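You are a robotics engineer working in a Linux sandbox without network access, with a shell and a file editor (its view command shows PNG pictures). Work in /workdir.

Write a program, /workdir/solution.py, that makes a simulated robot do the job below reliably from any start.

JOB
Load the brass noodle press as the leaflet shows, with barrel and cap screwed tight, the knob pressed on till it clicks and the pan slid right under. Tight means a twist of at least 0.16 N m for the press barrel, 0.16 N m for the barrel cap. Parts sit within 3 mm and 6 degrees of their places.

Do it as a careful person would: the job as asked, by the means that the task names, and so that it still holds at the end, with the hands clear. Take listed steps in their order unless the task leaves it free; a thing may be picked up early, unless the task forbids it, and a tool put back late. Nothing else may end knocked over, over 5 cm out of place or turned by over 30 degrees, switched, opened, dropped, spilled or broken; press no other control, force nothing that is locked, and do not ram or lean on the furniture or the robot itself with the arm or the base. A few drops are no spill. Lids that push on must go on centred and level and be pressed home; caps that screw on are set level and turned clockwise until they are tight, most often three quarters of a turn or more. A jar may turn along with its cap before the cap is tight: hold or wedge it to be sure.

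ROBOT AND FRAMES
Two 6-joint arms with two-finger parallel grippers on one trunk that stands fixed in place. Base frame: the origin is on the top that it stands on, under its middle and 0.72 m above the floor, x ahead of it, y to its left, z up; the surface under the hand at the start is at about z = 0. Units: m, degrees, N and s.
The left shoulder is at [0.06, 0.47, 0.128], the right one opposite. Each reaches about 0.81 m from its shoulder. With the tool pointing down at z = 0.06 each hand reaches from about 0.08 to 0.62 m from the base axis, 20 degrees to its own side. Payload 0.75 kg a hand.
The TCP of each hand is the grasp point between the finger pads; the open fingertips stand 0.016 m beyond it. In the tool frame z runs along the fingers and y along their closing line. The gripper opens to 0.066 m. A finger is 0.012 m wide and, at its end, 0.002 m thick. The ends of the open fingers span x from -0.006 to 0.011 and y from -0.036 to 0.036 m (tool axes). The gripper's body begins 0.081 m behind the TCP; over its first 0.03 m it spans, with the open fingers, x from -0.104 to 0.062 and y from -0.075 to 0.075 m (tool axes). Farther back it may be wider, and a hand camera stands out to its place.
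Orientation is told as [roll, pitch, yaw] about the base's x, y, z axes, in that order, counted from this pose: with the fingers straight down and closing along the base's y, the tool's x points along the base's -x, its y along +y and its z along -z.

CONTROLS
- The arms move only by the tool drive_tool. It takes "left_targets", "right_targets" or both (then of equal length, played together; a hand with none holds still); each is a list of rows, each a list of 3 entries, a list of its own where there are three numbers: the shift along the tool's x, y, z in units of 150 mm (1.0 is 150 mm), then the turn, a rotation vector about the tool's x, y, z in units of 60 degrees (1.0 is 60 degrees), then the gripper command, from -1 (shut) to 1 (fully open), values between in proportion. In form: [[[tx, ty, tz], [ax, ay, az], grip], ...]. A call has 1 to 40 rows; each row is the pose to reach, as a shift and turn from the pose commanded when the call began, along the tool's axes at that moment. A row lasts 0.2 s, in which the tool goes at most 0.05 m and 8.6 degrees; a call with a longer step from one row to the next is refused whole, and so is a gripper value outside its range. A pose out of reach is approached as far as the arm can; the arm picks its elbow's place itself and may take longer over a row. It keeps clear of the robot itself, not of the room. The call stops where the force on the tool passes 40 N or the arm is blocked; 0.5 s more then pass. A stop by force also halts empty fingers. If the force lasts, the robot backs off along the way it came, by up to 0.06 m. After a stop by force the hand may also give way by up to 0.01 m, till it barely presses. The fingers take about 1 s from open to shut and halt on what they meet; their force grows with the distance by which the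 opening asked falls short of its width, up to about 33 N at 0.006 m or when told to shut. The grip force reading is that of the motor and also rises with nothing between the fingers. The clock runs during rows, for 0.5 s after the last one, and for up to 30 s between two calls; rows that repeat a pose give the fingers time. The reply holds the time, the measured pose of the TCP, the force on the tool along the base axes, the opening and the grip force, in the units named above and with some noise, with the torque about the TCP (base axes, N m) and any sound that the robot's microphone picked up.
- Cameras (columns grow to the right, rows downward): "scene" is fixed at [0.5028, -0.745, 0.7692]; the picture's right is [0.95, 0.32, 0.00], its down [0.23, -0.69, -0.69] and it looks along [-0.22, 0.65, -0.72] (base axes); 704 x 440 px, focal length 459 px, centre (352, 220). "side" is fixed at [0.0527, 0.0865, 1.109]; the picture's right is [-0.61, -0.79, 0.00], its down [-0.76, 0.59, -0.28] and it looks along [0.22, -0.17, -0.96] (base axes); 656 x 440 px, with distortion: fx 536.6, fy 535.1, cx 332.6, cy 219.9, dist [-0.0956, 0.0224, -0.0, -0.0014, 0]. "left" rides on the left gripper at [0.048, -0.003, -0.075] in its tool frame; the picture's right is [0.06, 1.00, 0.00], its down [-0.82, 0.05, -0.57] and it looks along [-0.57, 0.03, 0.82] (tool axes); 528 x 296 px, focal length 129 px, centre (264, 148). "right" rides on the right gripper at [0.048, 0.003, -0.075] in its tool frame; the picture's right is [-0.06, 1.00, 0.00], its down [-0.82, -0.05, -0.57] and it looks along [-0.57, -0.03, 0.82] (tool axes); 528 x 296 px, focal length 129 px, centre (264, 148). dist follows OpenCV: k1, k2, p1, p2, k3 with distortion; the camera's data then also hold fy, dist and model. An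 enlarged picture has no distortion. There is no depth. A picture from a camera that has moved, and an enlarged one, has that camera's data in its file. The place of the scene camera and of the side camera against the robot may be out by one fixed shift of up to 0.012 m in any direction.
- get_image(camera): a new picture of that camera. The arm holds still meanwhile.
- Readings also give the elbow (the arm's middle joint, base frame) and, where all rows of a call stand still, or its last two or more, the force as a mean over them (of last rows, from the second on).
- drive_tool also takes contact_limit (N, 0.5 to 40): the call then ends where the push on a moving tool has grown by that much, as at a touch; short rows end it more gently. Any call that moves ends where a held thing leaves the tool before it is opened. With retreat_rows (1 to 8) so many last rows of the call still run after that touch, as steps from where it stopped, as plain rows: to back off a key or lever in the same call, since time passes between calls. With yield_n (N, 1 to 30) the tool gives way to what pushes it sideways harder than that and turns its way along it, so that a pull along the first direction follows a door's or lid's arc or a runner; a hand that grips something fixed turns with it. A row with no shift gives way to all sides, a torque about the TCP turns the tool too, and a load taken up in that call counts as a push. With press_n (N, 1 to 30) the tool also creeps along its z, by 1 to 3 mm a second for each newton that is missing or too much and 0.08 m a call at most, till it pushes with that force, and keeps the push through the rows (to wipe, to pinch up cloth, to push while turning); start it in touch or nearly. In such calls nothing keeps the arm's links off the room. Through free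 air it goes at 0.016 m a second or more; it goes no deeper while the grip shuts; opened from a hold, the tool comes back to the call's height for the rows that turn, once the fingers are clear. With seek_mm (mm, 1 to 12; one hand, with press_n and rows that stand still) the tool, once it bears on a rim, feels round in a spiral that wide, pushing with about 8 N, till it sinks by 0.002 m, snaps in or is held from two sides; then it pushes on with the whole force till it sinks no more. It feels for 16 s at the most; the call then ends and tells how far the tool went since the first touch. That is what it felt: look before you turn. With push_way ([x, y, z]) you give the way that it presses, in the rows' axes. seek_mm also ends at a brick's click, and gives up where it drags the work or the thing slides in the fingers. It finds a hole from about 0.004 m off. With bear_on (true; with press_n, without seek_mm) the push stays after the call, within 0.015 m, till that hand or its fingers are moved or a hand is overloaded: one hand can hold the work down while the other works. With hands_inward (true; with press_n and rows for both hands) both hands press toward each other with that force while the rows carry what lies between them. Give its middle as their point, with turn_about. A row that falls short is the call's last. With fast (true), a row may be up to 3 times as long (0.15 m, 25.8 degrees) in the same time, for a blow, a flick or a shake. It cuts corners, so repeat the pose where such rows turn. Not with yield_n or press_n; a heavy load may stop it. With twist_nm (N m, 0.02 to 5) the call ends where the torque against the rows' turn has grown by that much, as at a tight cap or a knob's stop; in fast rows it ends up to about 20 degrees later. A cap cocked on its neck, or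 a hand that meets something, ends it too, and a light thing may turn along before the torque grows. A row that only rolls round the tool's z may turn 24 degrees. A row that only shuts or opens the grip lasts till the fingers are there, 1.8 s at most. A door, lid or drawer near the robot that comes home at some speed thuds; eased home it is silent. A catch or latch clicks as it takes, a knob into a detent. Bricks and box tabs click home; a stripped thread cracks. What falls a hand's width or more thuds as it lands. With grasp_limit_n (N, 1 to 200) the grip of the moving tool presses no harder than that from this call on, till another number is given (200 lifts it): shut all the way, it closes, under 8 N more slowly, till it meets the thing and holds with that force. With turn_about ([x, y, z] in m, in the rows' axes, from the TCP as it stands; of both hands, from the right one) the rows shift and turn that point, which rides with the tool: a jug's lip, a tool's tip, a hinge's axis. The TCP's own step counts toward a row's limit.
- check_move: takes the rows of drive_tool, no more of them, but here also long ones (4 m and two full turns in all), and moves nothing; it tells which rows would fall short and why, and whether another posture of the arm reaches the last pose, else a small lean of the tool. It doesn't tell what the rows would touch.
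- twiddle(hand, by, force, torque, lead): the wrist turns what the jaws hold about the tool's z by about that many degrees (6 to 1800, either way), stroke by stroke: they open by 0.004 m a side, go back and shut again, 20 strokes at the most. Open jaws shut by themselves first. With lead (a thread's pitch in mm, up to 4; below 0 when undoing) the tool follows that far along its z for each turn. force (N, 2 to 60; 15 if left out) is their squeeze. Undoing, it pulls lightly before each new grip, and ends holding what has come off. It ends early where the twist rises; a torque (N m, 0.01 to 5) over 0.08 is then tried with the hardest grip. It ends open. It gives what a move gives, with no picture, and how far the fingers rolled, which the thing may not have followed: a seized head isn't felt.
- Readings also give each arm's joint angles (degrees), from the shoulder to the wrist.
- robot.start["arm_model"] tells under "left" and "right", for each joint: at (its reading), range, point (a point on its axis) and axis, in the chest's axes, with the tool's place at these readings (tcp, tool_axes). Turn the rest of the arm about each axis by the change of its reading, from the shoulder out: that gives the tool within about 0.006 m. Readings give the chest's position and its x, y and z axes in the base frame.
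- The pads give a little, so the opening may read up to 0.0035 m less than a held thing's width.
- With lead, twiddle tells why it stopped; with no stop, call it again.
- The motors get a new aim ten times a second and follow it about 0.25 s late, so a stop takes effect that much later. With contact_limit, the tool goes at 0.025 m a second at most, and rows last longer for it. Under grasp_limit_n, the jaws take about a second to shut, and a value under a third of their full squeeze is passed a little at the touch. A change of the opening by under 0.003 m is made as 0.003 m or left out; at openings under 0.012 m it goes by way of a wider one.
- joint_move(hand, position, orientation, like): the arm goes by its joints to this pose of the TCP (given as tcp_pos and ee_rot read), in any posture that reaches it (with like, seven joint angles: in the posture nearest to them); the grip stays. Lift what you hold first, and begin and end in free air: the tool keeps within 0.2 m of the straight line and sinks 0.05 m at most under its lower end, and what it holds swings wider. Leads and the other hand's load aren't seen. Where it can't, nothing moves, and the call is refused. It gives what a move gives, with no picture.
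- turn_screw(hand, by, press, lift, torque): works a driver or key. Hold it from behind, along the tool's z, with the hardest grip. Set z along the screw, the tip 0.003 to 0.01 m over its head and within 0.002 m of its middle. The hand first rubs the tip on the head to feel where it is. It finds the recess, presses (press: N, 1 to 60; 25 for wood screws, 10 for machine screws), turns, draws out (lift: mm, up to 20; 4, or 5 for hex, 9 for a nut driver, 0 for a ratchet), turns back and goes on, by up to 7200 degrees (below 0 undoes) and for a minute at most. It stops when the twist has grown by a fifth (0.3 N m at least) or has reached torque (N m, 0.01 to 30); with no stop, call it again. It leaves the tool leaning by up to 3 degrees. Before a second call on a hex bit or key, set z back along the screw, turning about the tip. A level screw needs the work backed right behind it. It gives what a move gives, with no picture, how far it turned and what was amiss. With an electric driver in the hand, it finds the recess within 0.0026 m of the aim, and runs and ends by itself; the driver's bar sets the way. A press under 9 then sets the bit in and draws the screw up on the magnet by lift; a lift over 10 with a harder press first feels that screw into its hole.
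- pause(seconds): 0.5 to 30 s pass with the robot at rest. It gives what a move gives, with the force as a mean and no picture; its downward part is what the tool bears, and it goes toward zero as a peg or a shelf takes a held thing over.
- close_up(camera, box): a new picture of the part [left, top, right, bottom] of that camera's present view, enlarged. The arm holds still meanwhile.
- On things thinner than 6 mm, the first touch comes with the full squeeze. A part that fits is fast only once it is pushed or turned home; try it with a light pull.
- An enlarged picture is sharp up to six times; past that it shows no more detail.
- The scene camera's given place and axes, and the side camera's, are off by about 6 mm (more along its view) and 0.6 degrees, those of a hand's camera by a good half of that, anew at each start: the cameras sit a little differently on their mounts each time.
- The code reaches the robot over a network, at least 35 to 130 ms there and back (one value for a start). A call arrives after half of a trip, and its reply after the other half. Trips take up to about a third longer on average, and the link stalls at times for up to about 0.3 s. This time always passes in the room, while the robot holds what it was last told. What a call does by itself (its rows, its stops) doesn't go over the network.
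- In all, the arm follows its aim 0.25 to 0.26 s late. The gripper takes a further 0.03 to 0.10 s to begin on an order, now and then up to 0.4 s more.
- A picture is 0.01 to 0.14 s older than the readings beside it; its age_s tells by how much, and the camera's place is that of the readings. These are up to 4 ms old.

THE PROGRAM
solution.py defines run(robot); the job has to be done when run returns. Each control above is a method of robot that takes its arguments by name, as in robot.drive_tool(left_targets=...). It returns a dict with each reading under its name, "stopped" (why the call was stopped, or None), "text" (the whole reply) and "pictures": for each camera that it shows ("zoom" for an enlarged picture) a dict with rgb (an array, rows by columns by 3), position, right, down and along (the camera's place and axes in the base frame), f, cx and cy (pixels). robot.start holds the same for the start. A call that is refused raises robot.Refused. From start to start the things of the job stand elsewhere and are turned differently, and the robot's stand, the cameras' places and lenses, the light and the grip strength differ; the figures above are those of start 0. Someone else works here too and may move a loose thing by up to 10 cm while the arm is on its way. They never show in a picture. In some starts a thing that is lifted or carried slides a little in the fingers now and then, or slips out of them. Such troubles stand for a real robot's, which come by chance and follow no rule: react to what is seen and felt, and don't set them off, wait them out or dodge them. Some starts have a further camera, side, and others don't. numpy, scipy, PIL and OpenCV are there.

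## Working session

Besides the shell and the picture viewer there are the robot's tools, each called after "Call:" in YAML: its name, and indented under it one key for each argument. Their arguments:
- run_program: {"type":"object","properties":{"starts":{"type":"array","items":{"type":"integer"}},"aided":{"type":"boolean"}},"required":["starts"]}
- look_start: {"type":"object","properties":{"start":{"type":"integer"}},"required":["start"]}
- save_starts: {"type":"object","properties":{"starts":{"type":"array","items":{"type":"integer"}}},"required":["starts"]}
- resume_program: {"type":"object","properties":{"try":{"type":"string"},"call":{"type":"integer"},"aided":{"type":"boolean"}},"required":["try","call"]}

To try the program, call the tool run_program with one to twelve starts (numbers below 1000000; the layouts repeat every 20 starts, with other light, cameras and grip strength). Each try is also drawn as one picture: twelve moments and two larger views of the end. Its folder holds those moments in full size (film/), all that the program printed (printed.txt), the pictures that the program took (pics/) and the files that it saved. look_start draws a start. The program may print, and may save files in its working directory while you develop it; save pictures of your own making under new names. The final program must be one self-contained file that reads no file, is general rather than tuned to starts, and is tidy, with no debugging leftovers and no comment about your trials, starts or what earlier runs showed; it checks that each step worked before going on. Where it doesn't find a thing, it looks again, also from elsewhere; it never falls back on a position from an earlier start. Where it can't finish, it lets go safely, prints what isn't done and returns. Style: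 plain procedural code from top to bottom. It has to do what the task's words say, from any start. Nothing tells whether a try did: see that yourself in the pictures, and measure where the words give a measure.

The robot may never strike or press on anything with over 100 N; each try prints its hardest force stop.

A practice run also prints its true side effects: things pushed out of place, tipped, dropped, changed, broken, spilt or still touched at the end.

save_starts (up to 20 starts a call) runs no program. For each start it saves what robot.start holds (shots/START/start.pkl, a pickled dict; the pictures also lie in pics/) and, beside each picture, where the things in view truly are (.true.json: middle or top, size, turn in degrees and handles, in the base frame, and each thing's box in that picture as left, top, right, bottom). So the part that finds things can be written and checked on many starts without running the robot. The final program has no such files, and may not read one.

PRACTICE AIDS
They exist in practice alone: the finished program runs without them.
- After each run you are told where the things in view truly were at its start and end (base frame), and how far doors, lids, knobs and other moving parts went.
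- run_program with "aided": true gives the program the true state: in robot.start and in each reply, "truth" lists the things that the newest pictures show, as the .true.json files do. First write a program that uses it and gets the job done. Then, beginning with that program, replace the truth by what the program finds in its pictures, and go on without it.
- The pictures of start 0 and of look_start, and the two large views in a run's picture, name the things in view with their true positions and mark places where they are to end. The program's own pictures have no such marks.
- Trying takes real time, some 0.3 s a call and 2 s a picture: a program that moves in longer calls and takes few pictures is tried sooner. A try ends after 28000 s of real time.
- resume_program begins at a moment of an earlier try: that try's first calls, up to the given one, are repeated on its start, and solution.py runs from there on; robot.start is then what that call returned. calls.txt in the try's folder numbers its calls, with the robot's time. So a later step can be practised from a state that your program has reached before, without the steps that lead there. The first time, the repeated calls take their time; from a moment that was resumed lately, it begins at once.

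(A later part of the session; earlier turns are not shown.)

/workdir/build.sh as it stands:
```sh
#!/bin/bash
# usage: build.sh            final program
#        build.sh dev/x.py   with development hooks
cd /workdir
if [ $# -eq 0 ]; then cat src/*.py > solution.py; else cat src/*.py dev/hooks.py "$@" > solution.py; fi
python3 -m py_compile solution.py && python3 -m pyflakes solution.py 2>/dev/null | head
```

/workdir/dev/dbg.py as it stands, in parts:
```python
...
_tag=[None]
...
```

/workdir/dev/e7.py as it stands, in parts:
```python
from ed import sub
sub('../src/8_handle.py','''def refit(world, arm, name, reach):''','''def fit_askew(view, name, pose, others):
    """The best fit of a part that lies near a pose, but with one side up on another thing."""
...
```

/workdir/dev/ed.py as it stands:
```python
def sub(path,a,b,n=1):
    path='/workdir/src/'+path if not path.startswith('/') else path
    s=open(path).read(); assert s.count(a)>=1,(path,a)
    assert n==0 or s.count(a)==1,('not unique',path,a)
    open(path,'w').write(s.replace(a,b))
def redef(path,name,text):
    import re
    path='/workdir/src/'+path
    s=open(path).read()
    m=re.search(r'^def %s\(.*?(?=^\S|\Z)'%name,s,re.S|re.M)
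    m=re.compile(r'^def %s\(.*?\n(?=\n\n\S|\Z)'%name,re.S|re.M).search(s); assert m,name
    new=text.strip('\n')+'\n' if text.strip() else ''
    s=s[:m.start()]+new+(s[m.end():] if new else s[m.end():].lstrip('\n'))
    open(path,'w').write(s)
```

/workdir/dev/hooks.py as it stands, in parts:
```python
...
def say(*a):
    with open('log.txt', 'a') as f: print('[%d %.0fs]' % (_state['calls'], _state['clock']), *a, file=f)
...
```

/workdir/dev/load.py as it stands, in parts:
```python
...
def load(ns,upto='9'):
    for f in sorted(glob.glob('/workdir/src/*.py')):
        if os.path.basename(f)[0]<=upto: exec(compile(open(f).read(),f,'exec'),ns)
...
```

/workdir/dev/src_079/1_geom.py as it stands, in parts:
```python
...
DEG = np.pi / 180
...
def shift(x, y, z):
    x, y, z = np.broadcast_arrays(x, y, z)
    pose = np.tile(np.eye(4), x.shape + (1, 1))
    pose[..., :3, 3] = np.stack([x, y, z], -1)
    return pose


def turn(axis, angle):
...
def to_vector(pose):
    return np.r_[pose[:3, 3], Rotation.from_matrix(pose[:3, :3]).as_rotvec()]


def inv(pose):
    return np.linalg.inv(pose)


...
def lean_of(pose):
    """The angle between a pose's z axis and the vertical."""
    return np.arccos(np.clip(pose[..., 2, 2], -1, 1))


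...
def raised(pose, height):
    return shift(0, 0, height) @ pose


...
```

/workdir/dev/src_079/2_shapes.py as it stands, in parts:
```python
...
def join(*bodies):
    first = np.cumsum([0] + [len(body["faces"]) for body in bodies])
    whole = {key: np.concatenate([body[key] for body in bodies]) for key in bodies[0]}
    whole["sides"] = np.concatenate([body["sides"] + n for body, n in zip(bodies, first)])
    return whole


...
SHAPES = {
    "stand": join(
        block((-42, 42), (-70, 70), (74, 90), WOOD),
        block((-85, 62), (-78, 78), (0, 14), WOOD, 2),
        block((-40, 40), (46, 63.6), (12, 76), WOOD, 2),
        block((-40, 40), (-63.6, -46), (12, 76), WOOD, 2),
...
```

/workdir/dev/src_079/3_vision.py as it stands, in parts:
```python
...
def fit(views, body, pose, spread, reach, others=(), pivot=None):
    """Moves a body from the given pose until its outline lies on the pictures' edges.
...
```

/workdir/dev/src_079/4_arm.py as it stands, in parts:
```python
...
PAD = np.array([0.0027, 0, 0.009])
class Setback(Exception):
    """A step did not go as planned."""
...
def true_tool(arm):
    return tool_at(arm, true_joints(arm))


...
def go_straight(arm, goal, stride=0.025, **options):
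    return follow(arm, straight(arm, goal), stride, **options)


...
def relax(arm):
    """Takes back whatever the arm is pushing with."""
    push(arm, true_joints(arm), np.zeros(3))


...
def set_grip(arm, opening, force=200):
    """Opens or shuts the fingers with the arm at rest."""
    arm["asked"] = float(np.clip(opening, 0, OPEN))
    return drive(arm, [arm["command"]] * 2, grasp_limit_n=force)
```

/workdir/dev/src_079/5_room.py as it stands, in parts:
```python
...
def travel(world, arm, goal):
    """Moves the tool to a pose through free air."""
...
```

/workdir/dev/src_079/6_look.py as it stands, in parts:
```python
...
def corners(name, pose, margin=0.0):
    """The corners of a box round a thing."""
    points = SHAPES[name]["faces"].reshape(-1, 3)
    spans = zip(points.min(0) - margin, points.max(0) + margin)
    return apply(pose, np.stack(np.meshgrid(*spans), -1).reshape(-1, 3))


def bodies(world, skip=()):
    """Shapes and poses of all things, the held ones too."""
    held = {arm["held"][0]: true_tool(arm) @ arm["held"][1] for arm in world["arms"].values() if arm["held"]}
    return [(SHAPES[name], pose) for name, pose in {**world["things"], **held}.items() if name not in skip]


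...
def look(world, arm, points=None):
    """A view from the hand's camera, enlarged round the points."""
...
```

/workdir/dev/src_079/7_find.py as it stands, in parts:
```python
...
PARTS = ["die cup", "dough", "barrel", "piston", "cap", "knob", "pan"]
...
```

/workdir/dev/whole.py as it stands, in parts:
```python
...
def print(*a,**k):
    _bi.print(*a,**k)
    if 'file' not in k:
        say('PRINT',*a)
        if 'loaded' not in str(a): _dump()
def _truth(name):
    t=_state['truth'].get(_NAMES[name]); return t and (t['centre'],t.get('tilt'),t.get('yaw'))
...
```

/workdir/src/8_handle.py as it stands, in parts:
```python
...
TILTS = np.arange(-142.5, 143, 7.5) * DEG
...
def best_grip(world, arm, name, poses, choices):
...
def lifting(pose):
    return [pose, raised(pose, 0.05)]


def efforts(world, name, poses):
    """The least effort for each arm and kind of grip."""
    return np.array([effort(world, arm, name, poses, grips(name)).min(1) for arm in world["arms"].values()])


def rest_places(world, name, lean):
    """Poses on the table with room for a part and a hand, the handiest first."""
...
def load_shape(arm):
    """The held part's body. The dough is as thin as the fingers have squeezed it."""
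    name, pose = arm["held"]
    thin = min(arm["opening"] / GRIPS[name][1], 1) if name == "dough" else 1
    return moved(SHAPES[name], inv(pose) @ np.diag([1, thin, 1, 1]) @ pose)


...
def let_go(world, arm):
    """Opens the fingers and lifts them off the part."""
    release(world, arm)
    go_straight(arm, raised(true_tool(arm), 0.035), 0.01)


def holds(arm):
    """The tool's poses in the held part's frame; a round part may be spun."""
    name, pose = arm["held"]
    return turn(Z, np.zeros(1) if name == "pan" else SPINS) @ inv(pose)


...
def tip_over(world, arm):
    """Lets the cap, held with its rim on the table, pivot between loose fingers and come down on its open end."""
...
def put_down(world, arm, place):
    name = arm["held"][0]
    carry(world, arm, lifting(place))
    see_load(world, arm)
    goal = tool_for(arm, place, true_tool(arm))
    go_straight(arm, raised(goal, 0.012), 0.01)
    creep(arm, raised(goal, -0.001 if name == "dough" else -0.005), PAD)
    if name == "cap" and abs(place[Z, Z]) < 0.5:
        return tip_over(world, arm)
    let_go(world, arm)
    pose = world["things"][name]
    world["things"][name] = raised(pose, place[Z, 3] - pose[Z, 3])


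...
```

```bash
cd /workdir/dev && cat > t42.py <<'E'
from data2 import *
from multiprocessing import Pool
D=pickle.load(open('loaddata.pkl','rb'))
SW=shift(*PAD)@turn(Y,np.arange(-70,71,10)*DEG)@shift(*-PAD)
def one(k):
    cv2.setNumThreads(1)
    o=D[k]; v=dict(o['view'],rgb=o['view']['rgb'].astype(np.float32)); name=o['name']
    arm=dict(held=(name,o['held']),opening=o['opening']); body=load_shape(arm); tool=v['tool']; piv=tool@shift(*PAD)
    best=dict(score=0.0,pose=tool@o['held'],count=0)
    for size in (1,3):
        if best['score']<0.6:
            f=fit([v],body,tool@o['held'],[0.002*size,0.001,0.002*size,0.012,0.04*size,0.02],0.003*size,[],piv)
            best=f if f['score']>best['score']+0.05 else best
    F=[fit([v],body,tool@s@o['held'],[0.006,0.002,0.006,0.03,0.12,0.06],0.009,[],piv) for s in SW]
    ang=np.array([abs(to_vector(inv(tool)@f['pose']@inv(best['pose'])@tool)[4])/DEG for f in F]); sc=np.array([f['score'] for f in F])
    j=np.argmax(np.where(ang>10,sc,0))
    return name,o['when'],o['tag'],best['score'],best['count'],sc[ang<=10].max() if (ang<=10).any() else 0,sc[j],F[j]['count'],ang[j]
if __name__=='__main__':
    R=Pool(os.cpu_count()).map(one,range(len(D)))
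    for name in PARTS:
        for when in ('lift','press'):
            r=[x for x in R if x[0]==name and x[1]==when]
            print(name,when,' '.join('%.2f/%.2f'%(x[3],x[6]) for x in sorted(r,key=lambda x:x[3])))
    for x in R:
        if x[6]>x[3]: print(x)
E
nproc; time OMP_NUM_THREADS=1 python3 t42.py
```

```text
2
die cup lift 0.61/0.52 0.66/0.51 0.69/0.46 0.74/0.58 0.75/0.57 0.76/0.51 0.76/0.47 0.77/0.57 0.77/0.52 0.82/0.52 0.82/0.47
die cup press 0.48/0.74 0.50/0.65 0.51/0.48 0.53/0.60 0.55/0.68 0.57/0.53 0.61/0.64 0.63/0.72 0.65/0.71 0.69/0.62 0.71/0.58
dough lift 0.61/0.68 0.67/0.59 0.68/0.63 0.68/0.59 0.75/0.82 0.78/0.68 0.85/0.66 0.85/0.66 0.86/0.66 0.86/0.92 0.89/0.66
dough press 0.74/0.50 0.76/0.71 0.81/0.82 0.82/0.74 0.83/0.54 0.84/0.54 0.87/0.83 0.88/0.76 0.91/0.79 0.92/0.76 0.93/0.73
barrel lift 0.68/0.39 0.70/0.39 0.70/0.33 0.70/0.35 0.75/0.39 0.75/0.44 0.77/0.31 0.77/0.42 0.78/0.28 0.80/0.33 0.81/0.42 0.82/0.49 0.89/0.43
barrel press 0.59/0.31 0.63/0.37 0.66/0.41 0.67/0.40 0.68/0.29 0.70/0.28 0.74/0.32 0.74/0.30 0.75/0.41 0.76/0.40 0.87/0.35
piston lift 0.83/0.58 0.83/0.51 0.83/0.60 0.83/0.54 0.84/0.55 0.89/0.53 0.90/0.50 0.92/0.46 0.93/0.55 0.94/0.55 0.95/0.52
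piston press 0.65/0.51 0.84/0.55 0.85/0.57 0.86/0.62 0.87/0.62 0.87/0.52 0.89/0.61 0.89/0.57 0.91/0.55 0.92/0.53 0.94/0.61
cap lift 0.69/0.50 0.76/0.50 0.76/0.45 0.78/0.48 0.79/0.49 0.82/0.42 0.82/0.57 0.84/0.51 0.84/0.48 0.85/0.56 0.85/0.49
cap press 0.78/0.49 0.80/0.66 0.81/0.51 0.84/0.57 0.85/0.61 0.86/0.55 0.88/0.52 0.88/0.60 0.89/0.52 0.91/0.58
knob lift 0.84/0.80 0.87/0.50 0.89/0.70 0.90/0.69 0.90/0.49 0.90/0.68 0.90/0.52 0.92/0.47 0.95/0.81 0.95/0.52
knob press 0.83/0.80 0.83/0.60 0.84/0.65 0.85/0.64 0.88/0.80 0.88/0.70 0.89/0.68 0.90/0.78 0.91/0.73 0.92/0.86
pan lift 0.52/0.61 0.60/0.69 0.63/0.65 0.64/0.42 0.66/0.70 0.66/0.63 0.67/0.62 0.77/0.78 0.78/0.63 0.81/0.64 0.81/0.76 0.90/0.67
pan press 0.58/0.61 0.62/0.67 0.69/0.69 0.70/0.65 0.74/0.62 0.77/0.73 0.77/0.39 0.79/0.69 0.81/0.66 0.84/0.81 0.88/0.78
('die cup', 'press', 'start163 127', np.float64(0.5487414214705749), 85, np.float64(0.5600630742304182), np.float64(0.6781879502503084), 104, np.float64(30.947122804127233))
('die cup', 'press', 'start166 78', np.float64(0.633943484715929), 86, np.float64(0.6479467359525771), np.float64(0.7150697411983554), 91, np.float64(86.4960969016684))
('dough', 'lift', 'start168 130', np.float64(0.8624766354911901), 176, np.float64(0.8899896629151618), np.float64(0.9244807805221515), 95, np.float64(14.876339048906367))
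('pan', 'press', 'start168 770', np.float64(0.6157894402592284), 61, np.float64(0.6422998073884923), np.float64(0.6702894651561722), 102, np.float64(22.009227659280167))
('die cup', 'press', 'start170 76', np.float64(0.5261451458525076), 88, np.float64(0.5889522338801337), np.float64(0.5954981534916803), 141, np.float64(88.57341995465363))
('pan', 'lift', 'start170 702', np.float64(0.5153559032603211), 55, np.float64(0.5371832459834679), np.float64(0.613053996994874), 62, np.float64(16.400459253040935))
('die cup', 'press', 'start172 75', np.float64(0.5046778838802725), 89, np.float64(0.5888415981989378), np.float64(0.6518503878430754), 97, np.float64(81.5273156685011))
('dough', 'lift', 'start172 131', np.float64(0.7461092007044583), 179, np.float64(0.8932621396359398), np.float64(0.8209731627639408), 122, np.float64(16.43203461965196))
('dough', 'lift', 'start175 134', np.float64(0.6050439047982016), 194, np.float64(0.829157360319453), np.float64(0.6772975843009678), 122, np.float64(19.23934328990898))
('dough', 'press', 'start175 137', np.float64(0.8062103791315937), 114, np.float64(0.8645469480446143), np.float64(0.8194273220971783), 96, np.float64(11.217409364960881))
('pan', 'lift', 'start175 747', np.float64(0.7660753080050006), 107, np.float64(0.8279883947058633), np.float64(0.7821240714540577), 77, np.float64(74.87495871413444))
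('pan', 'lift', 'start179 729', np.float64(0.6303836245093488), 113, np.float64(0.806232700177217), np.float64(0.6520756140351296), 11, np.float64(61.36096716868497))
('die cup', 'press', 'start261 76', np.float64(0.47551933511013994), 83, np.float64(0.5195861753675872), np.float64(0.7411144870745104), 149, np.float64(85.83628479951449))
('pan', 'lift', 'start261 911', np.float64(0.5995745695980323), 36, np.float64(0.618857377333628), np.float64(0.6898151747580987), 107, np.float64(23.85448110659793))
('die cup', 'press', 'start281 76', np.float64(0.6107573154925808), 95, np.float64(0.640353097858667), np.float64(0.6350872297251158), 92, np.float64(99.91430148076797))
('pan', 'press', 'start281 715', np.float64(0.581249810609613), 42, np.float64(0.6271660743068429), np.float64(0.6109777152221841), 109, np.float64(13.71388085435523))
('die cup', 'press', 'start301 76', np.float64(0.6467884293262322), 96, np.float64(0.6538582887525445), np.float64(0.7110367042238535), 92, np.float64(97.88350650229945))
('pan', 'lift', 'start301 723', np.float64(0.659259683155745), 41, np.float64(0.7515614659819103), np.float64(0.6982258584314428), 112, np.float64(17.058065631848923))
real	0m46.363s
user	1m28.590s
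sys	0m1.231s
```

```bash
cd /workdir/dev && python3 - <<'E'
from ed import *
redef('8_handle.py','carry','''
def has_swung(world, arm):
    """Tells whether a long part has swung round between the pads. If so, it measures how the part sits now."""
    name, pose = arm["held"]
    swung = shift(*PAD) @ turn(Y, np.arange(-70, 71, 10) * DEG) @ shift(*-PAD) @ pose
    view = look(world, arm, corners(name, true_tool(arm) @ swung).reshape(-1, 3))
    tool, others, spread = view["tool"], bodies(world, [name]), [0.006, 0.002, 0.006, 0.03, 0.12, 0.06]
    fits = [fit([view], SHAPES[name], tool @ guess, spread, 0.009, others, tool @ shift(*PAD)) for guess in swung]
    best = max(fits, key=lambda found: found["score"])
    if best["score"] < max(fits[len(fits) // 2]["score"] + 0.2, 0.6):
        return False
    arm["held"] = name, inv(tool) @ best["pose"]
    return True


def carry(world, arm, way):
    """Brings the held part to the last pose of a way, spun so that the arm can go the rest of it."""
    name = arm["held"][0]
    for _ in range(3):
        travel(world, arm, way[-1] @ best_grip(world, arm, name, way, holds(arm)))
        if name not in ("barrel", "piston") or not has_swung(world, arm):
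            return
    raise Setback(f"the {name} keeps swinging round in the fingers")
''')
sub('8_handle.py','''        return tip_over(world, arm)
    let_go(world, arm)
''','''        return tip_over(world, arm)
    relax(arm)
    let_go(world, arm)
''')
E
cat > swing.py <<'E'

# practice only: lays the piston down once, and lets barrel and piston swing in the fingers
_rng=np.random.default_rng(); _did=set()
_plan3=plan
def plan(world,name,way):
    if name=='piston' and 'lay' not in _did and lean_of(world['things'][name])<0.3:
        _did.add('lay'); first=efforts(world,name,lifting(world['things'][name])); P=rest_places(world,name,100.5)
        C=[first+efforts(world,name,lifting(p)) for p in P]; ok=[k for k in range(len(P)) if C[k].min()<min(c.min() for c in C)+1.5]
        if ok:
            k=_rng.choice(ok); which,kind=np.unravel_index(np.argmin(C[k]),C[k].shape); say('LAY',P[k][:3,3],TILTS[kind]/DEG)
            return list(world['arms'].values())[which],kind,P[k]
    return _plan3(world,name,way)
_carry=carry
def carry(world,arm,way):
    name,pose=arm['held']; st=[s.name for s in _tb.extract_stack(limit=3)]
    if name in('barrel','piston') and name not in _did and 'put_down' not in st:
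        _did.add(name)
        if name=='piston' and _rng.random()<0.6:
            go_straight(arm,raised(true_tool(arm),0.05)); set_grip(arm,0,1); set_grip(arm,0); say('LOOSENED',name)
        else:
            a=_rng.choice([-1,1])*_rng.uniform(12,35); say('FAKE SWING',name,'%.0f'%a)
            arm['held']=name,shift(*PAD)@turn(Y,a*DEG)@shift(*-PAD)@pose
    return _carry(world,arm,way)
E
cat >> whole.py <<'E'
_hs=has_swung
def has_swung(world,arm):
    name,before=arm['held']; t=_tag[0]; _tag[0]=0; S=[]
    global fit
    f0=fit
    def fit(*a,**k):
        f=f0(*a,**k); S.append(f['score']); return f
    try: r=_hs(world,arm)
    finally: fit=f0; _tag[0]=t
    say('SWUNG',name,r,'by %.0f'%(to_vector(arm['held'][1]@inv(before))[4]/DEG),'lean %.0f'%(lean_of(true_tool(arm)@arm['held'][1])/DEG),np.array(S),'truth',_truth(name)); return r
_rel=release
def release(world,arm):
    n=arm['held'][0]; f=arm['force'].copy(); _rel(world,arm); say('RELEASE',n,f,arm['force'])
E
cd .. && ./build.sh dev/dbg.py dev/whole.py dev/swing.py; rm -rf runs/07[5-8]*/pics runs/08[0-2]*
```

```text
(no output)
```

Call:
run_program:
  starts: [402,404,405,407,409,411,413,416,418,419,420,423]
  aided: true

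```text
start 402: the program ran to its end; ended at 1194 s after 1057 calls; force stops 0; side effects: none; picture: runs/083_start402/film.png
truly, at the start (base frame, m): die cup middle [0.16, 0.015, 0.009], turned -82.0 degrees; pandan dough middle [0.336, 0.281, 0.023], turned 105.0 degrees; piston middle [0.132, -0.195, 0.044], turned 1.0 degrees; catch pan middle [0.414, -0.344, 0.02], turned 8.0 degrees; press barrel middle [0.321, 0.177, 0.026], turned 78.0 degrees; barrel cap middle [0.217, -0.149, 0.009], turned -159.0 degrees; push knob middle [0.334, -0.193, 0.016], turned 24.0 degrees; leaflet middle [0.565, 0.0, 0.133], turned -91.0 degrees; flat dough saucer middle [0.24, 0.3, 0.003], turned -90.0 degrees
truly, at the end (base frame, m): die cup middle [0.331, 0.0, 0.099], turned -107.0 degrees; pandan dough middle [0.33, 0.001, 0.116], turned 78.0 degrees; piston middle [0.33, 0.0, 0.182], turned 108.0 degrees; catch pan middle [0.302, 0.001, 0.034], turned -90.0 degrees; press barrel middle [0.33, 0.0, 0.13], turned 120.0 degrees; barrel cap middle [0.33, 0.0, 0.169], turned 57.0 degrees; push knob middle [0.33, 0.0, 0.23], turned 1.0 degrees; flat dough saucer middle [0.24, 0.3, 0.003], turned -90.0 degrees
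Setback: the fingers do not get round the piston.
Setback: the piston does not seem to sit in its place.
Setback: the knob is not where it was.
The press is loaded.

start 404: the program ran to its end; ended at 1557 s after 900 calls; force stops 0; side effects: none; picture: runs/083_start404/film.png
truly, at the start (base frame, m): die cup middle [0.128, 0.111, 0.009], turned -25.0 degrees; pandan dough middle [0.195, 0.1, 0.023], turned 5.0 degrees; piston middle [0.514, -0.098, 0.044], turned 40.0 degrees; catch pan middle [0.251, -0.366, 0.02], turned -145.0 degrees; press barrel middle [0.386, 0.138, 0.026], turned -136.0 degrees; barrel cap middle [0.199, -0.111, 0.009], turned 91.0 degrees; push knob middle [0.265, -0.158, 0.016], turned 174.0 degrees; flat dough saucer middle [0.29, 0.25, 0.003], turned -90.0 degrees; leaflet middle [0.686, -0.034, 0.133], turned -92.0 degrees
truly, at the end (base frame, m): die cup middle [0.38, -0.05, 0.099], turned -30.0 degrees; pandan dough middle [0.38, -0.05, 0.116], turned -15.0 degrees; piston middle [0.395, -0.002, 0.134], turned 15.0 degrees; catch pan middle [0.251, -0.366, 0.02], turned -145.0 degrees; press barrel middle [0.38, -0.05, 0.13], turned 75.0 degrees; barrel cap middle [0.199, -0.111, 0.009], turned 91.0 degrees; push knob middle [0.265, -0.158, 0.016], turned 174.0 degrees; flat dough saucer middle [0.29, 0.25, 0.003], turned -90.0 degrees
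Setback: the piston does not seem to sit in its place.
Setback: the piston is not where it was.
Setback: no hand can take the piston from where it is.
Setback: no hand can take the piston from where it is.
Setback: the piston is nowhere to be seen.
Setback: no hand can take the piston from where it is.
Setback: the piston is not where it was.
Setback: no hand can take the piston from where it is.
Setback: the piston is nowhere to be seen.
Setback: the piston is nowhere to be seen.
Stopping: the piston could not be fitted. Not fitted: piston, cap, knob, pan

start 405: the program ran to its end; ended at 1154 s after 819 calls; force stops 0; side effects: none; picture: runs/083_start405/film.png
truly, at the start (base frame, m): die cup middle [0.144, 0.06, 0.009], turned 175.0 degrees; pandan dough middle [0.186, 0.117, 0.023], turned -20.0 degrees; piston middle [0.43, -0.194, 0.044], turned 68.0 degrees; catch pan middle [0.392, -0.352, 0.02], turned 32.0 degrees; press barrel middle [0.411, 0.233, 0.026], turned -74.0 degrees; barrel cap middle [0.321, -0.197, 0.009], turned 7.0 degrees; push knob middle [0.081, -0.124, 0.016], turned -8.0 degrees; flat dough saucer middle [0.24, 0.3, 0.003], turned -90.0 degrees; leaflet middle [0.6, 0.001, 0.133], turned -88.0 degrees
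truly, at the end (base frame, m): die cup middle [0.329, 0.0, 0.099], turned 144.0 degrees; pandan dough middle [0.33, 0.0, 0.116], turned -8.0 degrees; piston middle [0.469, -0.004, 0.022], turned -19.0 degrees; catch pan middle [0.392, -0.352, 0.02], turned 32.0 degrees; press barrel middle [0.33, 0.0, 0.13], turned 177.0 degrees; barrel cap middle [0.321, -0.197, 0.009], turned 7.0 degrees; push knob middle [0.081, -0.124, 0.016], turned -8.0 degrees; flat dough saucer middle [0.24, 0.3, 0.003], turned -90.0 degrees
Setback: the left hand has no grip for the barrel.
Setback: the piston does not seem to sit in its place.
Setback: the fingers missed the piston.
Setback: the piston is not where it was.
Setback: the fingers missed the piston.
Setback: the piston is not where it was.
Setback: the piston is not where it was.
Setback: no hand can take the piston from where it is.
Setback: the right hand has no grip for the piston.
Setback: the left hand has no grip for the piston.
Setback: the right hand has no grip for the piston.
Stopping: the piston could not be fitted. Not fitted: piston, cap, knob, pan

start 407: the program ran to its end; ended at 1072 s after 699 calls; force stops 0; side effects: none; picture: runs/083_start407/film.png
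truly, at the start (base frame, m): die cup middle [0.148, -0.151, 0.009], turned -125.0 degrees; pandan dough middle [0.24, 0.078, 0.023], turned 64.0 degrees; piston middle [0.175, -0.064, 0.044], turned -32.0 degrees; catch pan middle [0.447, -0.434, 0.02], turned -23.0 degrees; press barrel middle [0.408, 0.14, 0.026], turned 132.0 degrees; barrel cap middle [0.258, -0.203, 0.009], turned -67.0 degrees; push knob middle [0.27, -0.327, 0.016], turned -129.0 degrees; leaflet middle [0.615, -0.054, 0.133], turned -94.0 degrees; flat dough saucer middle [0.24, 0.25, 0.003], turned -90.0 degrees
truly, at the end (base frame, m): die cup middle [0.33, -0.05, 0.099], turned -137.0 degrees; pandan dough middle [0.331, -0.049, 0.116], turned 67.0 degrees; piston middle [0.501, -0.038, 0.013], turned 163.0 degrees; catch pan middle [0.447, -0.434, 0.02], turned -23.0 degrees; press barrel middle [0.33, -0.05, 0.13], turned 166.0 degrees; barrel cap middle [0.258, -0.203, 0.009], turned -67.0 degrees; push knob middle [0.27, -0.327, 0.016], turned -129.0 degrees; flat dough saucer middle [0.24, 0.25, 0.003], turned -90.0 degrees
Setback: the fingers do not get round the piston.
Setback: the piston does not seem to sit in its place.
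Setback: no hand can take the piston from where it is.
Setback: no hand can take the piston from where it is.
Setback: no hand can take the piston from where it is.
Setback: no hand can take the piston from where it is.
Setback: no hand can take the piston from where it is.
Setback: no hand can take the piston from where it is.
Setback: no hand can take the piston from where it is.
Setback: no hand can take the piston from where it is.
Stopping: the piston could not be fitted. Not fitted: piston, cap, knob, pan

start 409: the program ran to its end; ended at 874 s after 639 calls; force stops 0; side effects: none; picture: runs/083_start409/film.png
truly, at the start (base frame, m): die cup middle [0.124, -0.11, 0.009], turned 120.0 degrees; pandan dough middle [0.383, 0.336, 0.029], turned 82.0 degrees; piston middle [0.04, -0.147, 0.044], turned 20.0 degrees; catch pan middle [0.307, -0.44, 0.02], turned 91.0 degrees; press barrel middle [0.257, 0.136, 0.026], turned -174.0 degrees; barrel cap middle [0.307, -0.218, 0.009], turned -93.0 degrees; push knob middle [0.186, -0.365, 0.016], turned 63.0 degrees; flat dough saucer middle [0.362, 0.305, 0.003], turned -86.0 degrees; colander middle [0.62, 0.39, 0.063], turned -82.0 degrees; leaflet middle [0.533, -0.095, 0.133], turned -85.0 degrees
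truly, at the end (base frame, m): die cup middle [0.33, -0.05, 0.099], turned 106.0 degrees; pandan dough middle [0.331, -0.049, 0.116], turned 48.0 degrees; piston middle [0.343, -0.003, 0.134], turned -127.0 degrees; catch pan middle [0.307, -0.44, 0.02], turned 91.0 degrees; press barrel middle [0.33, -0.05, 0.13], turned 117.0 degrees; barrel cap middle [0.307, -0.218, 0.009], turned -93.0 degrees; push knob middle [0.186, -0.365, 0.016], turned 63.0 degrees; flat dough saucer middle [0.362, 0.305, 0.003], turned -85.0 degrees
Setback: the right hand has no grip for the piston.
Setback: the piston does not seem to sit in its place.
Setback: the fingers missed the piston.
Setback: the piston is not where it was.
Setback: the piston is not where it was.
Setback: the fingers missed the piston.
Setback: the piston is not where it was.
Setback: the piston is not where it was.
Setback: the piston is not where it was.
Setback: the piston is not where it was.
Stopping: the piston could not be fitted. Not fitted: piston, cap, knob, pan

start 411: the program ran to its end; ended at 1334 s after 1088 calls; force stops 0; side effects: none; picture: runs/083_start411/film.png
truly, at the start (base frame, m): die cup middle [0.263, 0.108, 0.009], turned 34.0 degrees; pandan dough middle [0.413, 0.262, 0.023], turned 166.0 degrees; piston middle [0.349, -0.257, 0.044], turned 146.0 degrees; catch pan middle [0.321, -0.377, 0.02], turned -96.0 degrees; press barrel middle [0.465, -0.008, 0.026], turned 35.0 degrees; barrel cap middle [0.219, -0.166, 0.009], turned 133.0 degrees; push knob middle [0.07, -0.186, 0.016], turned 109.0 degrees; flat dough saucer middle [0.24, 0.25, 0.003], turned -90.0 degrees; leaflet middle [0.633, -0.035, 0.133], turned -90.0 degrees
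truly, at the end (base frame, m): die cup middle [0.33, -0.049, 0.099], turned 13.0 degrees; pandan dough middle [0.331, -0.05, 0.116], turned 134.0 degrees; piston middle [0.33, -0.05, 0.182], turned 158.0 degrees; catch pan middle [0.302, -0.05, 0.034], turned -90.0 degrees; press barrel middle [0.33, -0.05, 0.13], turned 144.0 degrees; barrel cap middle [0.33, -0.05, 0.169], turned 135.0 degrees; push knob middle [0.33, -0.05, 0.23], turned 78.0 degrees; flat dough saucer middle [0.24, 0.25, 0.003], turned -90.0 degrees
Setback: the piston is not where it was.
Setback: the piston does not seem to sit in its place.
Setback: the pan does not seem to be right under the press.
The press is loaded.

start 413: the program ran to its end; ended at 1036 s after 914 calls; force stops 0; side effects: none; picture: runs/083_start413/film.png
truly, at the start (base frame, m): die cup middle [0.226, 0.021, 0.009], turned -134.0 degrees; pandan dough middle [0.185, 0.101, 0.023], turned 113.0 degrees; piston middle [0.487, 0.059, 0.044], turned -10.0 degrees; catch pan middle [0.518, -0.329, 0.02], turned -4.0 degrees; press barrel middle [0.416, 0.193, 0.026], turned 0.0 degrees; barrel cap middle [0.24, -0.081, 0.009], turned -173.0 degrees; push knob middle [0.272, -0.176, 0.016], turned -76.0 degrees; flat dough saucer middle [0.29, 0.25, 0.003], turned -90.0 degrees; leaflet middle [0.684, -0.037, 0.133], turned -89.0 degrees
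truly, at the end (base frame, m): die cup middle [0.381, -0.05, 0.099], turned -157.0 degrees; pandan dough middle [0.379, -0.05, 0.116], turned 83.0 degrees; piston middle [0.38, -0.05, 0.182], turned 94.0 degrees; catch pan middle [0.352, -0.049, 0.034], turned -90.0 degrees; press barrel middle [0.38, -0.05, 0.13], turned 120.0 degrees; barrel cap middle [0.38, -0.05, 0.169], turned 93.0 degrees; push knob middle [0.38, -0.05, 0.23], turned -102.0 degrees; flat dough saucer middle [0.29, 0.25, 0.003], turned -90.0 degrees
Setback: the left hand has no grip for the piston.
The press is loaded.

start 416: the program ran to its end; ended at 1417 s after 1184 calls; force stops 0; side effects: none; picture: runs/083_start416/film.png
truly, at the start (base frame, m): die cup middle [0.395, 0.425, 0.009], turned 52.0 degrees; pandan dough middle [0.361, 0.249, 0.023], turned -111.0 degrees; piston middle [0.461, -0.173, 0.044], turned -147.0 degrees; catch pan middle [0.333, -0.15, 0.02], turned 18.0 degrees; press barrel middle [0.471, 0.264, 0.026], turned -97.0 degrees; barrel cap middle [0.186, -0.022, 0.009], turned -159.0 degrees; push knob middle [0.217, -0.208, 0.016], turned -115.0 degrees; flat dough saucer middle [0.24, 0.4, 0.003], turned -90.0 degrees; leaflet middle [0.628, 0.129, 0.133], turned -92.0 degrees
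truly, at the end (base frame, m): die cup middle [0.33, 0.099, 0.099], turned 15.0 degrees; pandan dough middle [0.331, 0.099, 0.116], turned -135.0 degrees; piston middle [0.33, 0.099, 0.182], turned 40.0 degrees; catch pan middle [0.301, 0.099, 0.034], turned -90.0 degrees; press barrel middle [0.33, 0.1, 0.13], turned -15.0 degrees; barrel cap middle [0.33, 0.1, 0.169], turned -152.0 degrees; push knob middle [0.33, 0.099, 0.23], turned -79.0 degrees; flat dough saucer middle [0.24, 0.4, 0.003], turned -90.0 degrees
Setback: the barrel slipped out of the fingers.
Setback: the barrel is not where it was.
Setback: the barrel slipped out of the fingers.
Setback: the right hand has no grip for the piston.
Setback: the pan does not seem to be right under the press.
Setback: the pan does not seem to be right under the press.
The press is loaded.

start 418: the program ran to its end; ended at 1425 s after 1160 calls; force stops 0; side effects: none; picture: runs/083_start418/film.png
truly, at the start (base frame, m): die cup middle [0.171, 0.103, 0.009], turned 44.0 degrees; pandan dough middle [0.079, 0.155, 0.023], turned 1.0 degrees; piston middle [0.187, -0.037, 0.044], turned 39.0 degrees; catch pan middle [0.424, -0.401, 0.02], turned -76.0 degrees; press barrel middle [0.42, 0.178, 0.026], turned 74.0 degrees; barrel cap middle [0.201, -0.2, 0.009], turned 164.0 degrees; push knob middle [0.297, -0.16, 0.016], turned -103.0 degrees; flat dough saucer middle [0.24, 0.3, 0.003], turned -90.0 degrees; leaflet middle [0.612, 0.0, 0.133], turned -92.0 degrees
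truly, at the end (base frame, m): die cup middle [0.33, 0.0, 0.099], turned 66.0 degrees; pandan dough middle [0.33, -0.001, 0.116], turned 16.0 degrees; piston middle [0.33, 0.0, 0.182], turned -17.0 degrees; catch pan middle [0.302, 0.0, 0.034], turned -90.0 degrees; press barrel middle [0.33, 0.0, 0.13], turned 113.0 degrees; barrel cap middle [0.33, 0.0, 0.169], turned 120.0 degrees; push knob middle [0.33, 0.0, 0.23], turned -71.0 degrees; flat dough saucer middle [0.24, 0.3, 0.003], turned -90.0 degrees
Setback: the fingers do not get round the piston.
Setback: the right hand has no grip for the piston.
Setback: the fingers do not get round the piston.
Setback: the fingers do not get round the piston.
The press is loaded.

start 419: the program ran to its end; ended at 1139 s after 1004 calls; force stops 0; side effects: none; picture: runs/083_start419/film.png
truly, at the start (base frame, m): die cup middle [0.423, 0.276, 0.009], turned 58.0 degrees; pandan dough middle [0.267, 0.191, 0.023], turned 31.0 degrees; piston middle [0.382, -0.132, 0.044], turned 103.0 degrees; catch pan middle [0.279, -0.416, 0.02], turned -9.0 degrees; press barrel middle [0.42, 0.07, 0.026], turned 96.0 degrees; barrel cap middle [0.171, -0.067, 0.009], turned 78.0 degrees; push knob middle [0.309, -0.223, 0.016], turned 0.0 degrees; flat dough saucer middle [0.24, 0.3, 0.003], turned -90.0 degrees; leaflet middle [0.621, 0.029, 0.133], turned -84.0 degrees
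truly, at the end (base frame, m): die cup middle [0.33, 0.0, 0.099], turned 22.0 degrees; pandan dough middle [0.331, 0.0, 0.116], turned 33.0 degrees; piston middle [0.331, 0.0, 0.182], turned -80.0 degrees; catch pan middle [0.302, 0.001, 0.034], turned -90.0 degrees; press barrel middle [0.33, 0.0, 0.13], turned 43.0 degrees; barrel cap middle [0.33, 0.0, 0.169], turned 58.0 degrees; push knob middle [0.331, 0.0, 0.23], turned 15.0 degrees; flat dough saucer middle [0.24, 0.3, 0.003], turned -90.0 degrees
Setback: the barrel slipped out of the fingers.
Setback: the piston is not where it was.
Setback: the left hand has no grip for the piston.
The press is loaded.

start 420: the program ran to its end; ended at 1442 s after 1150 calls; force stops 0; side effects: none; picture: runs/083_start420/film.png
truly, at the start (base frame, m): die cup middle [0.118, -0.005, 0.009], turned 62.0 degrees; pandan dough middle [0.218, 0.289, 0.023], turned 11.0 degrees; piston middle [0.164, -0.271, 0.044], turned 170.0 degrees; catch pan middle [0.469, -0.33, 0.02], turned 157.0 degrees; press barrel middle [0.478, 0.2, 0.026], turned 30.0 degrees; barrel cap middle [0.316, -0.121, 0.009], turned -36.0 degrees; push knob middle [0.478, -0.156, 0.016], turned -50.0 degrees; flat dough saucer middle [0.29, 0.35, 0.003], turned -90.0 degrees; leaflet middle [0.681, 0.077, 0.133], turned -86.0 degrees
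truly, at the end (base frame, m): die cup middle [0.38, 0.05, 0.099], turned 122.0 degrees; pandan dough middle [0.38, 0.05, 0.116], turned 4.0 degrees; piston middle [0.38, 0.05, 0.182], turned 78.0 degrees; catch pan middle [0.352, 0.05, 0.034], turned -90.0 degrees; press barrel middle [0.38, 0.05, 0.13], turned 171.0 degrees; barrel cap middle [0.38, 0.05, 0.169], turned -37.0 degrees; push knob middle [0.38, 0.05, 0.23], turned -54.0 degrees; flat dough saucer middle [0.29, 0.35, 0.003], turned -90.0 degrees
Setback: the piston does not seem to sit in its place.
Setback: the fingers missed the piston.
Setback: the fingers missed the piston.
Setback: the fingers missed the piston.
Setback: the piston is not where it was.
Setback: the piston is not where it was.
Setback: the piston is not where it was.
The press is loaded.

start 423: the program ran to its end; ended at 972 s after 847 calls; force stops 0; side effects: none; picture: runs/083_start423/film.png
truly, at the start (base frame, m): die cup middle [0.442, 0.081, 0.009], turned -133.0 degrees; pandan dough middle [0.412, 0.388, 0.023], turned 63.0 degrees; piston middle [0.196, -0.21, 0.044], turned -25.0 degrees; catch pan middle [0.347, -0.259, 0.02], turned -134.0 degrees; press barrel middle [0.333, 0.259, 0.026], turned 15.0 degrees; barrel cap middle [0.321, -0.034, 0.009], turned -140.0 degrees; push knob middle [0.125, -0.097, 0.016], turned 167.0 degrees; flat dough saucer middle [0.24, 0.4, 0.003], turned -90.0 degrees; leaflet middle [0.634, 0.059, 0.133], turned -90.0 degrees
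truly, at the end (base frame, m): die cup middle [0.33, 0.1, 0.099], turned -159.0 degrees; pandan dough middle [0.33, 0.101, 0.116], turned 11.0 degrees; piston middle [0.33, 0.1, 0.182], turned -11.0 degrees; catch pan middle [0.302, 0.1, 0.034], turned -90.0 degrees; press barrel middle [0.33, 0.1, 0.13], turned 105.0 degrees; barrel cap middle [0.33, 0.1, 0.169], turned -79.0 degrees; push knob middle [0.33, 0.1, 0.23], turned -159.0 degrees; flat dough saucer middle [0.24, 0.4, 0.003], turned -90.0 degrees
Setback: row 1 steps farther than a row can; nothing moved.
The press is loaded.
```

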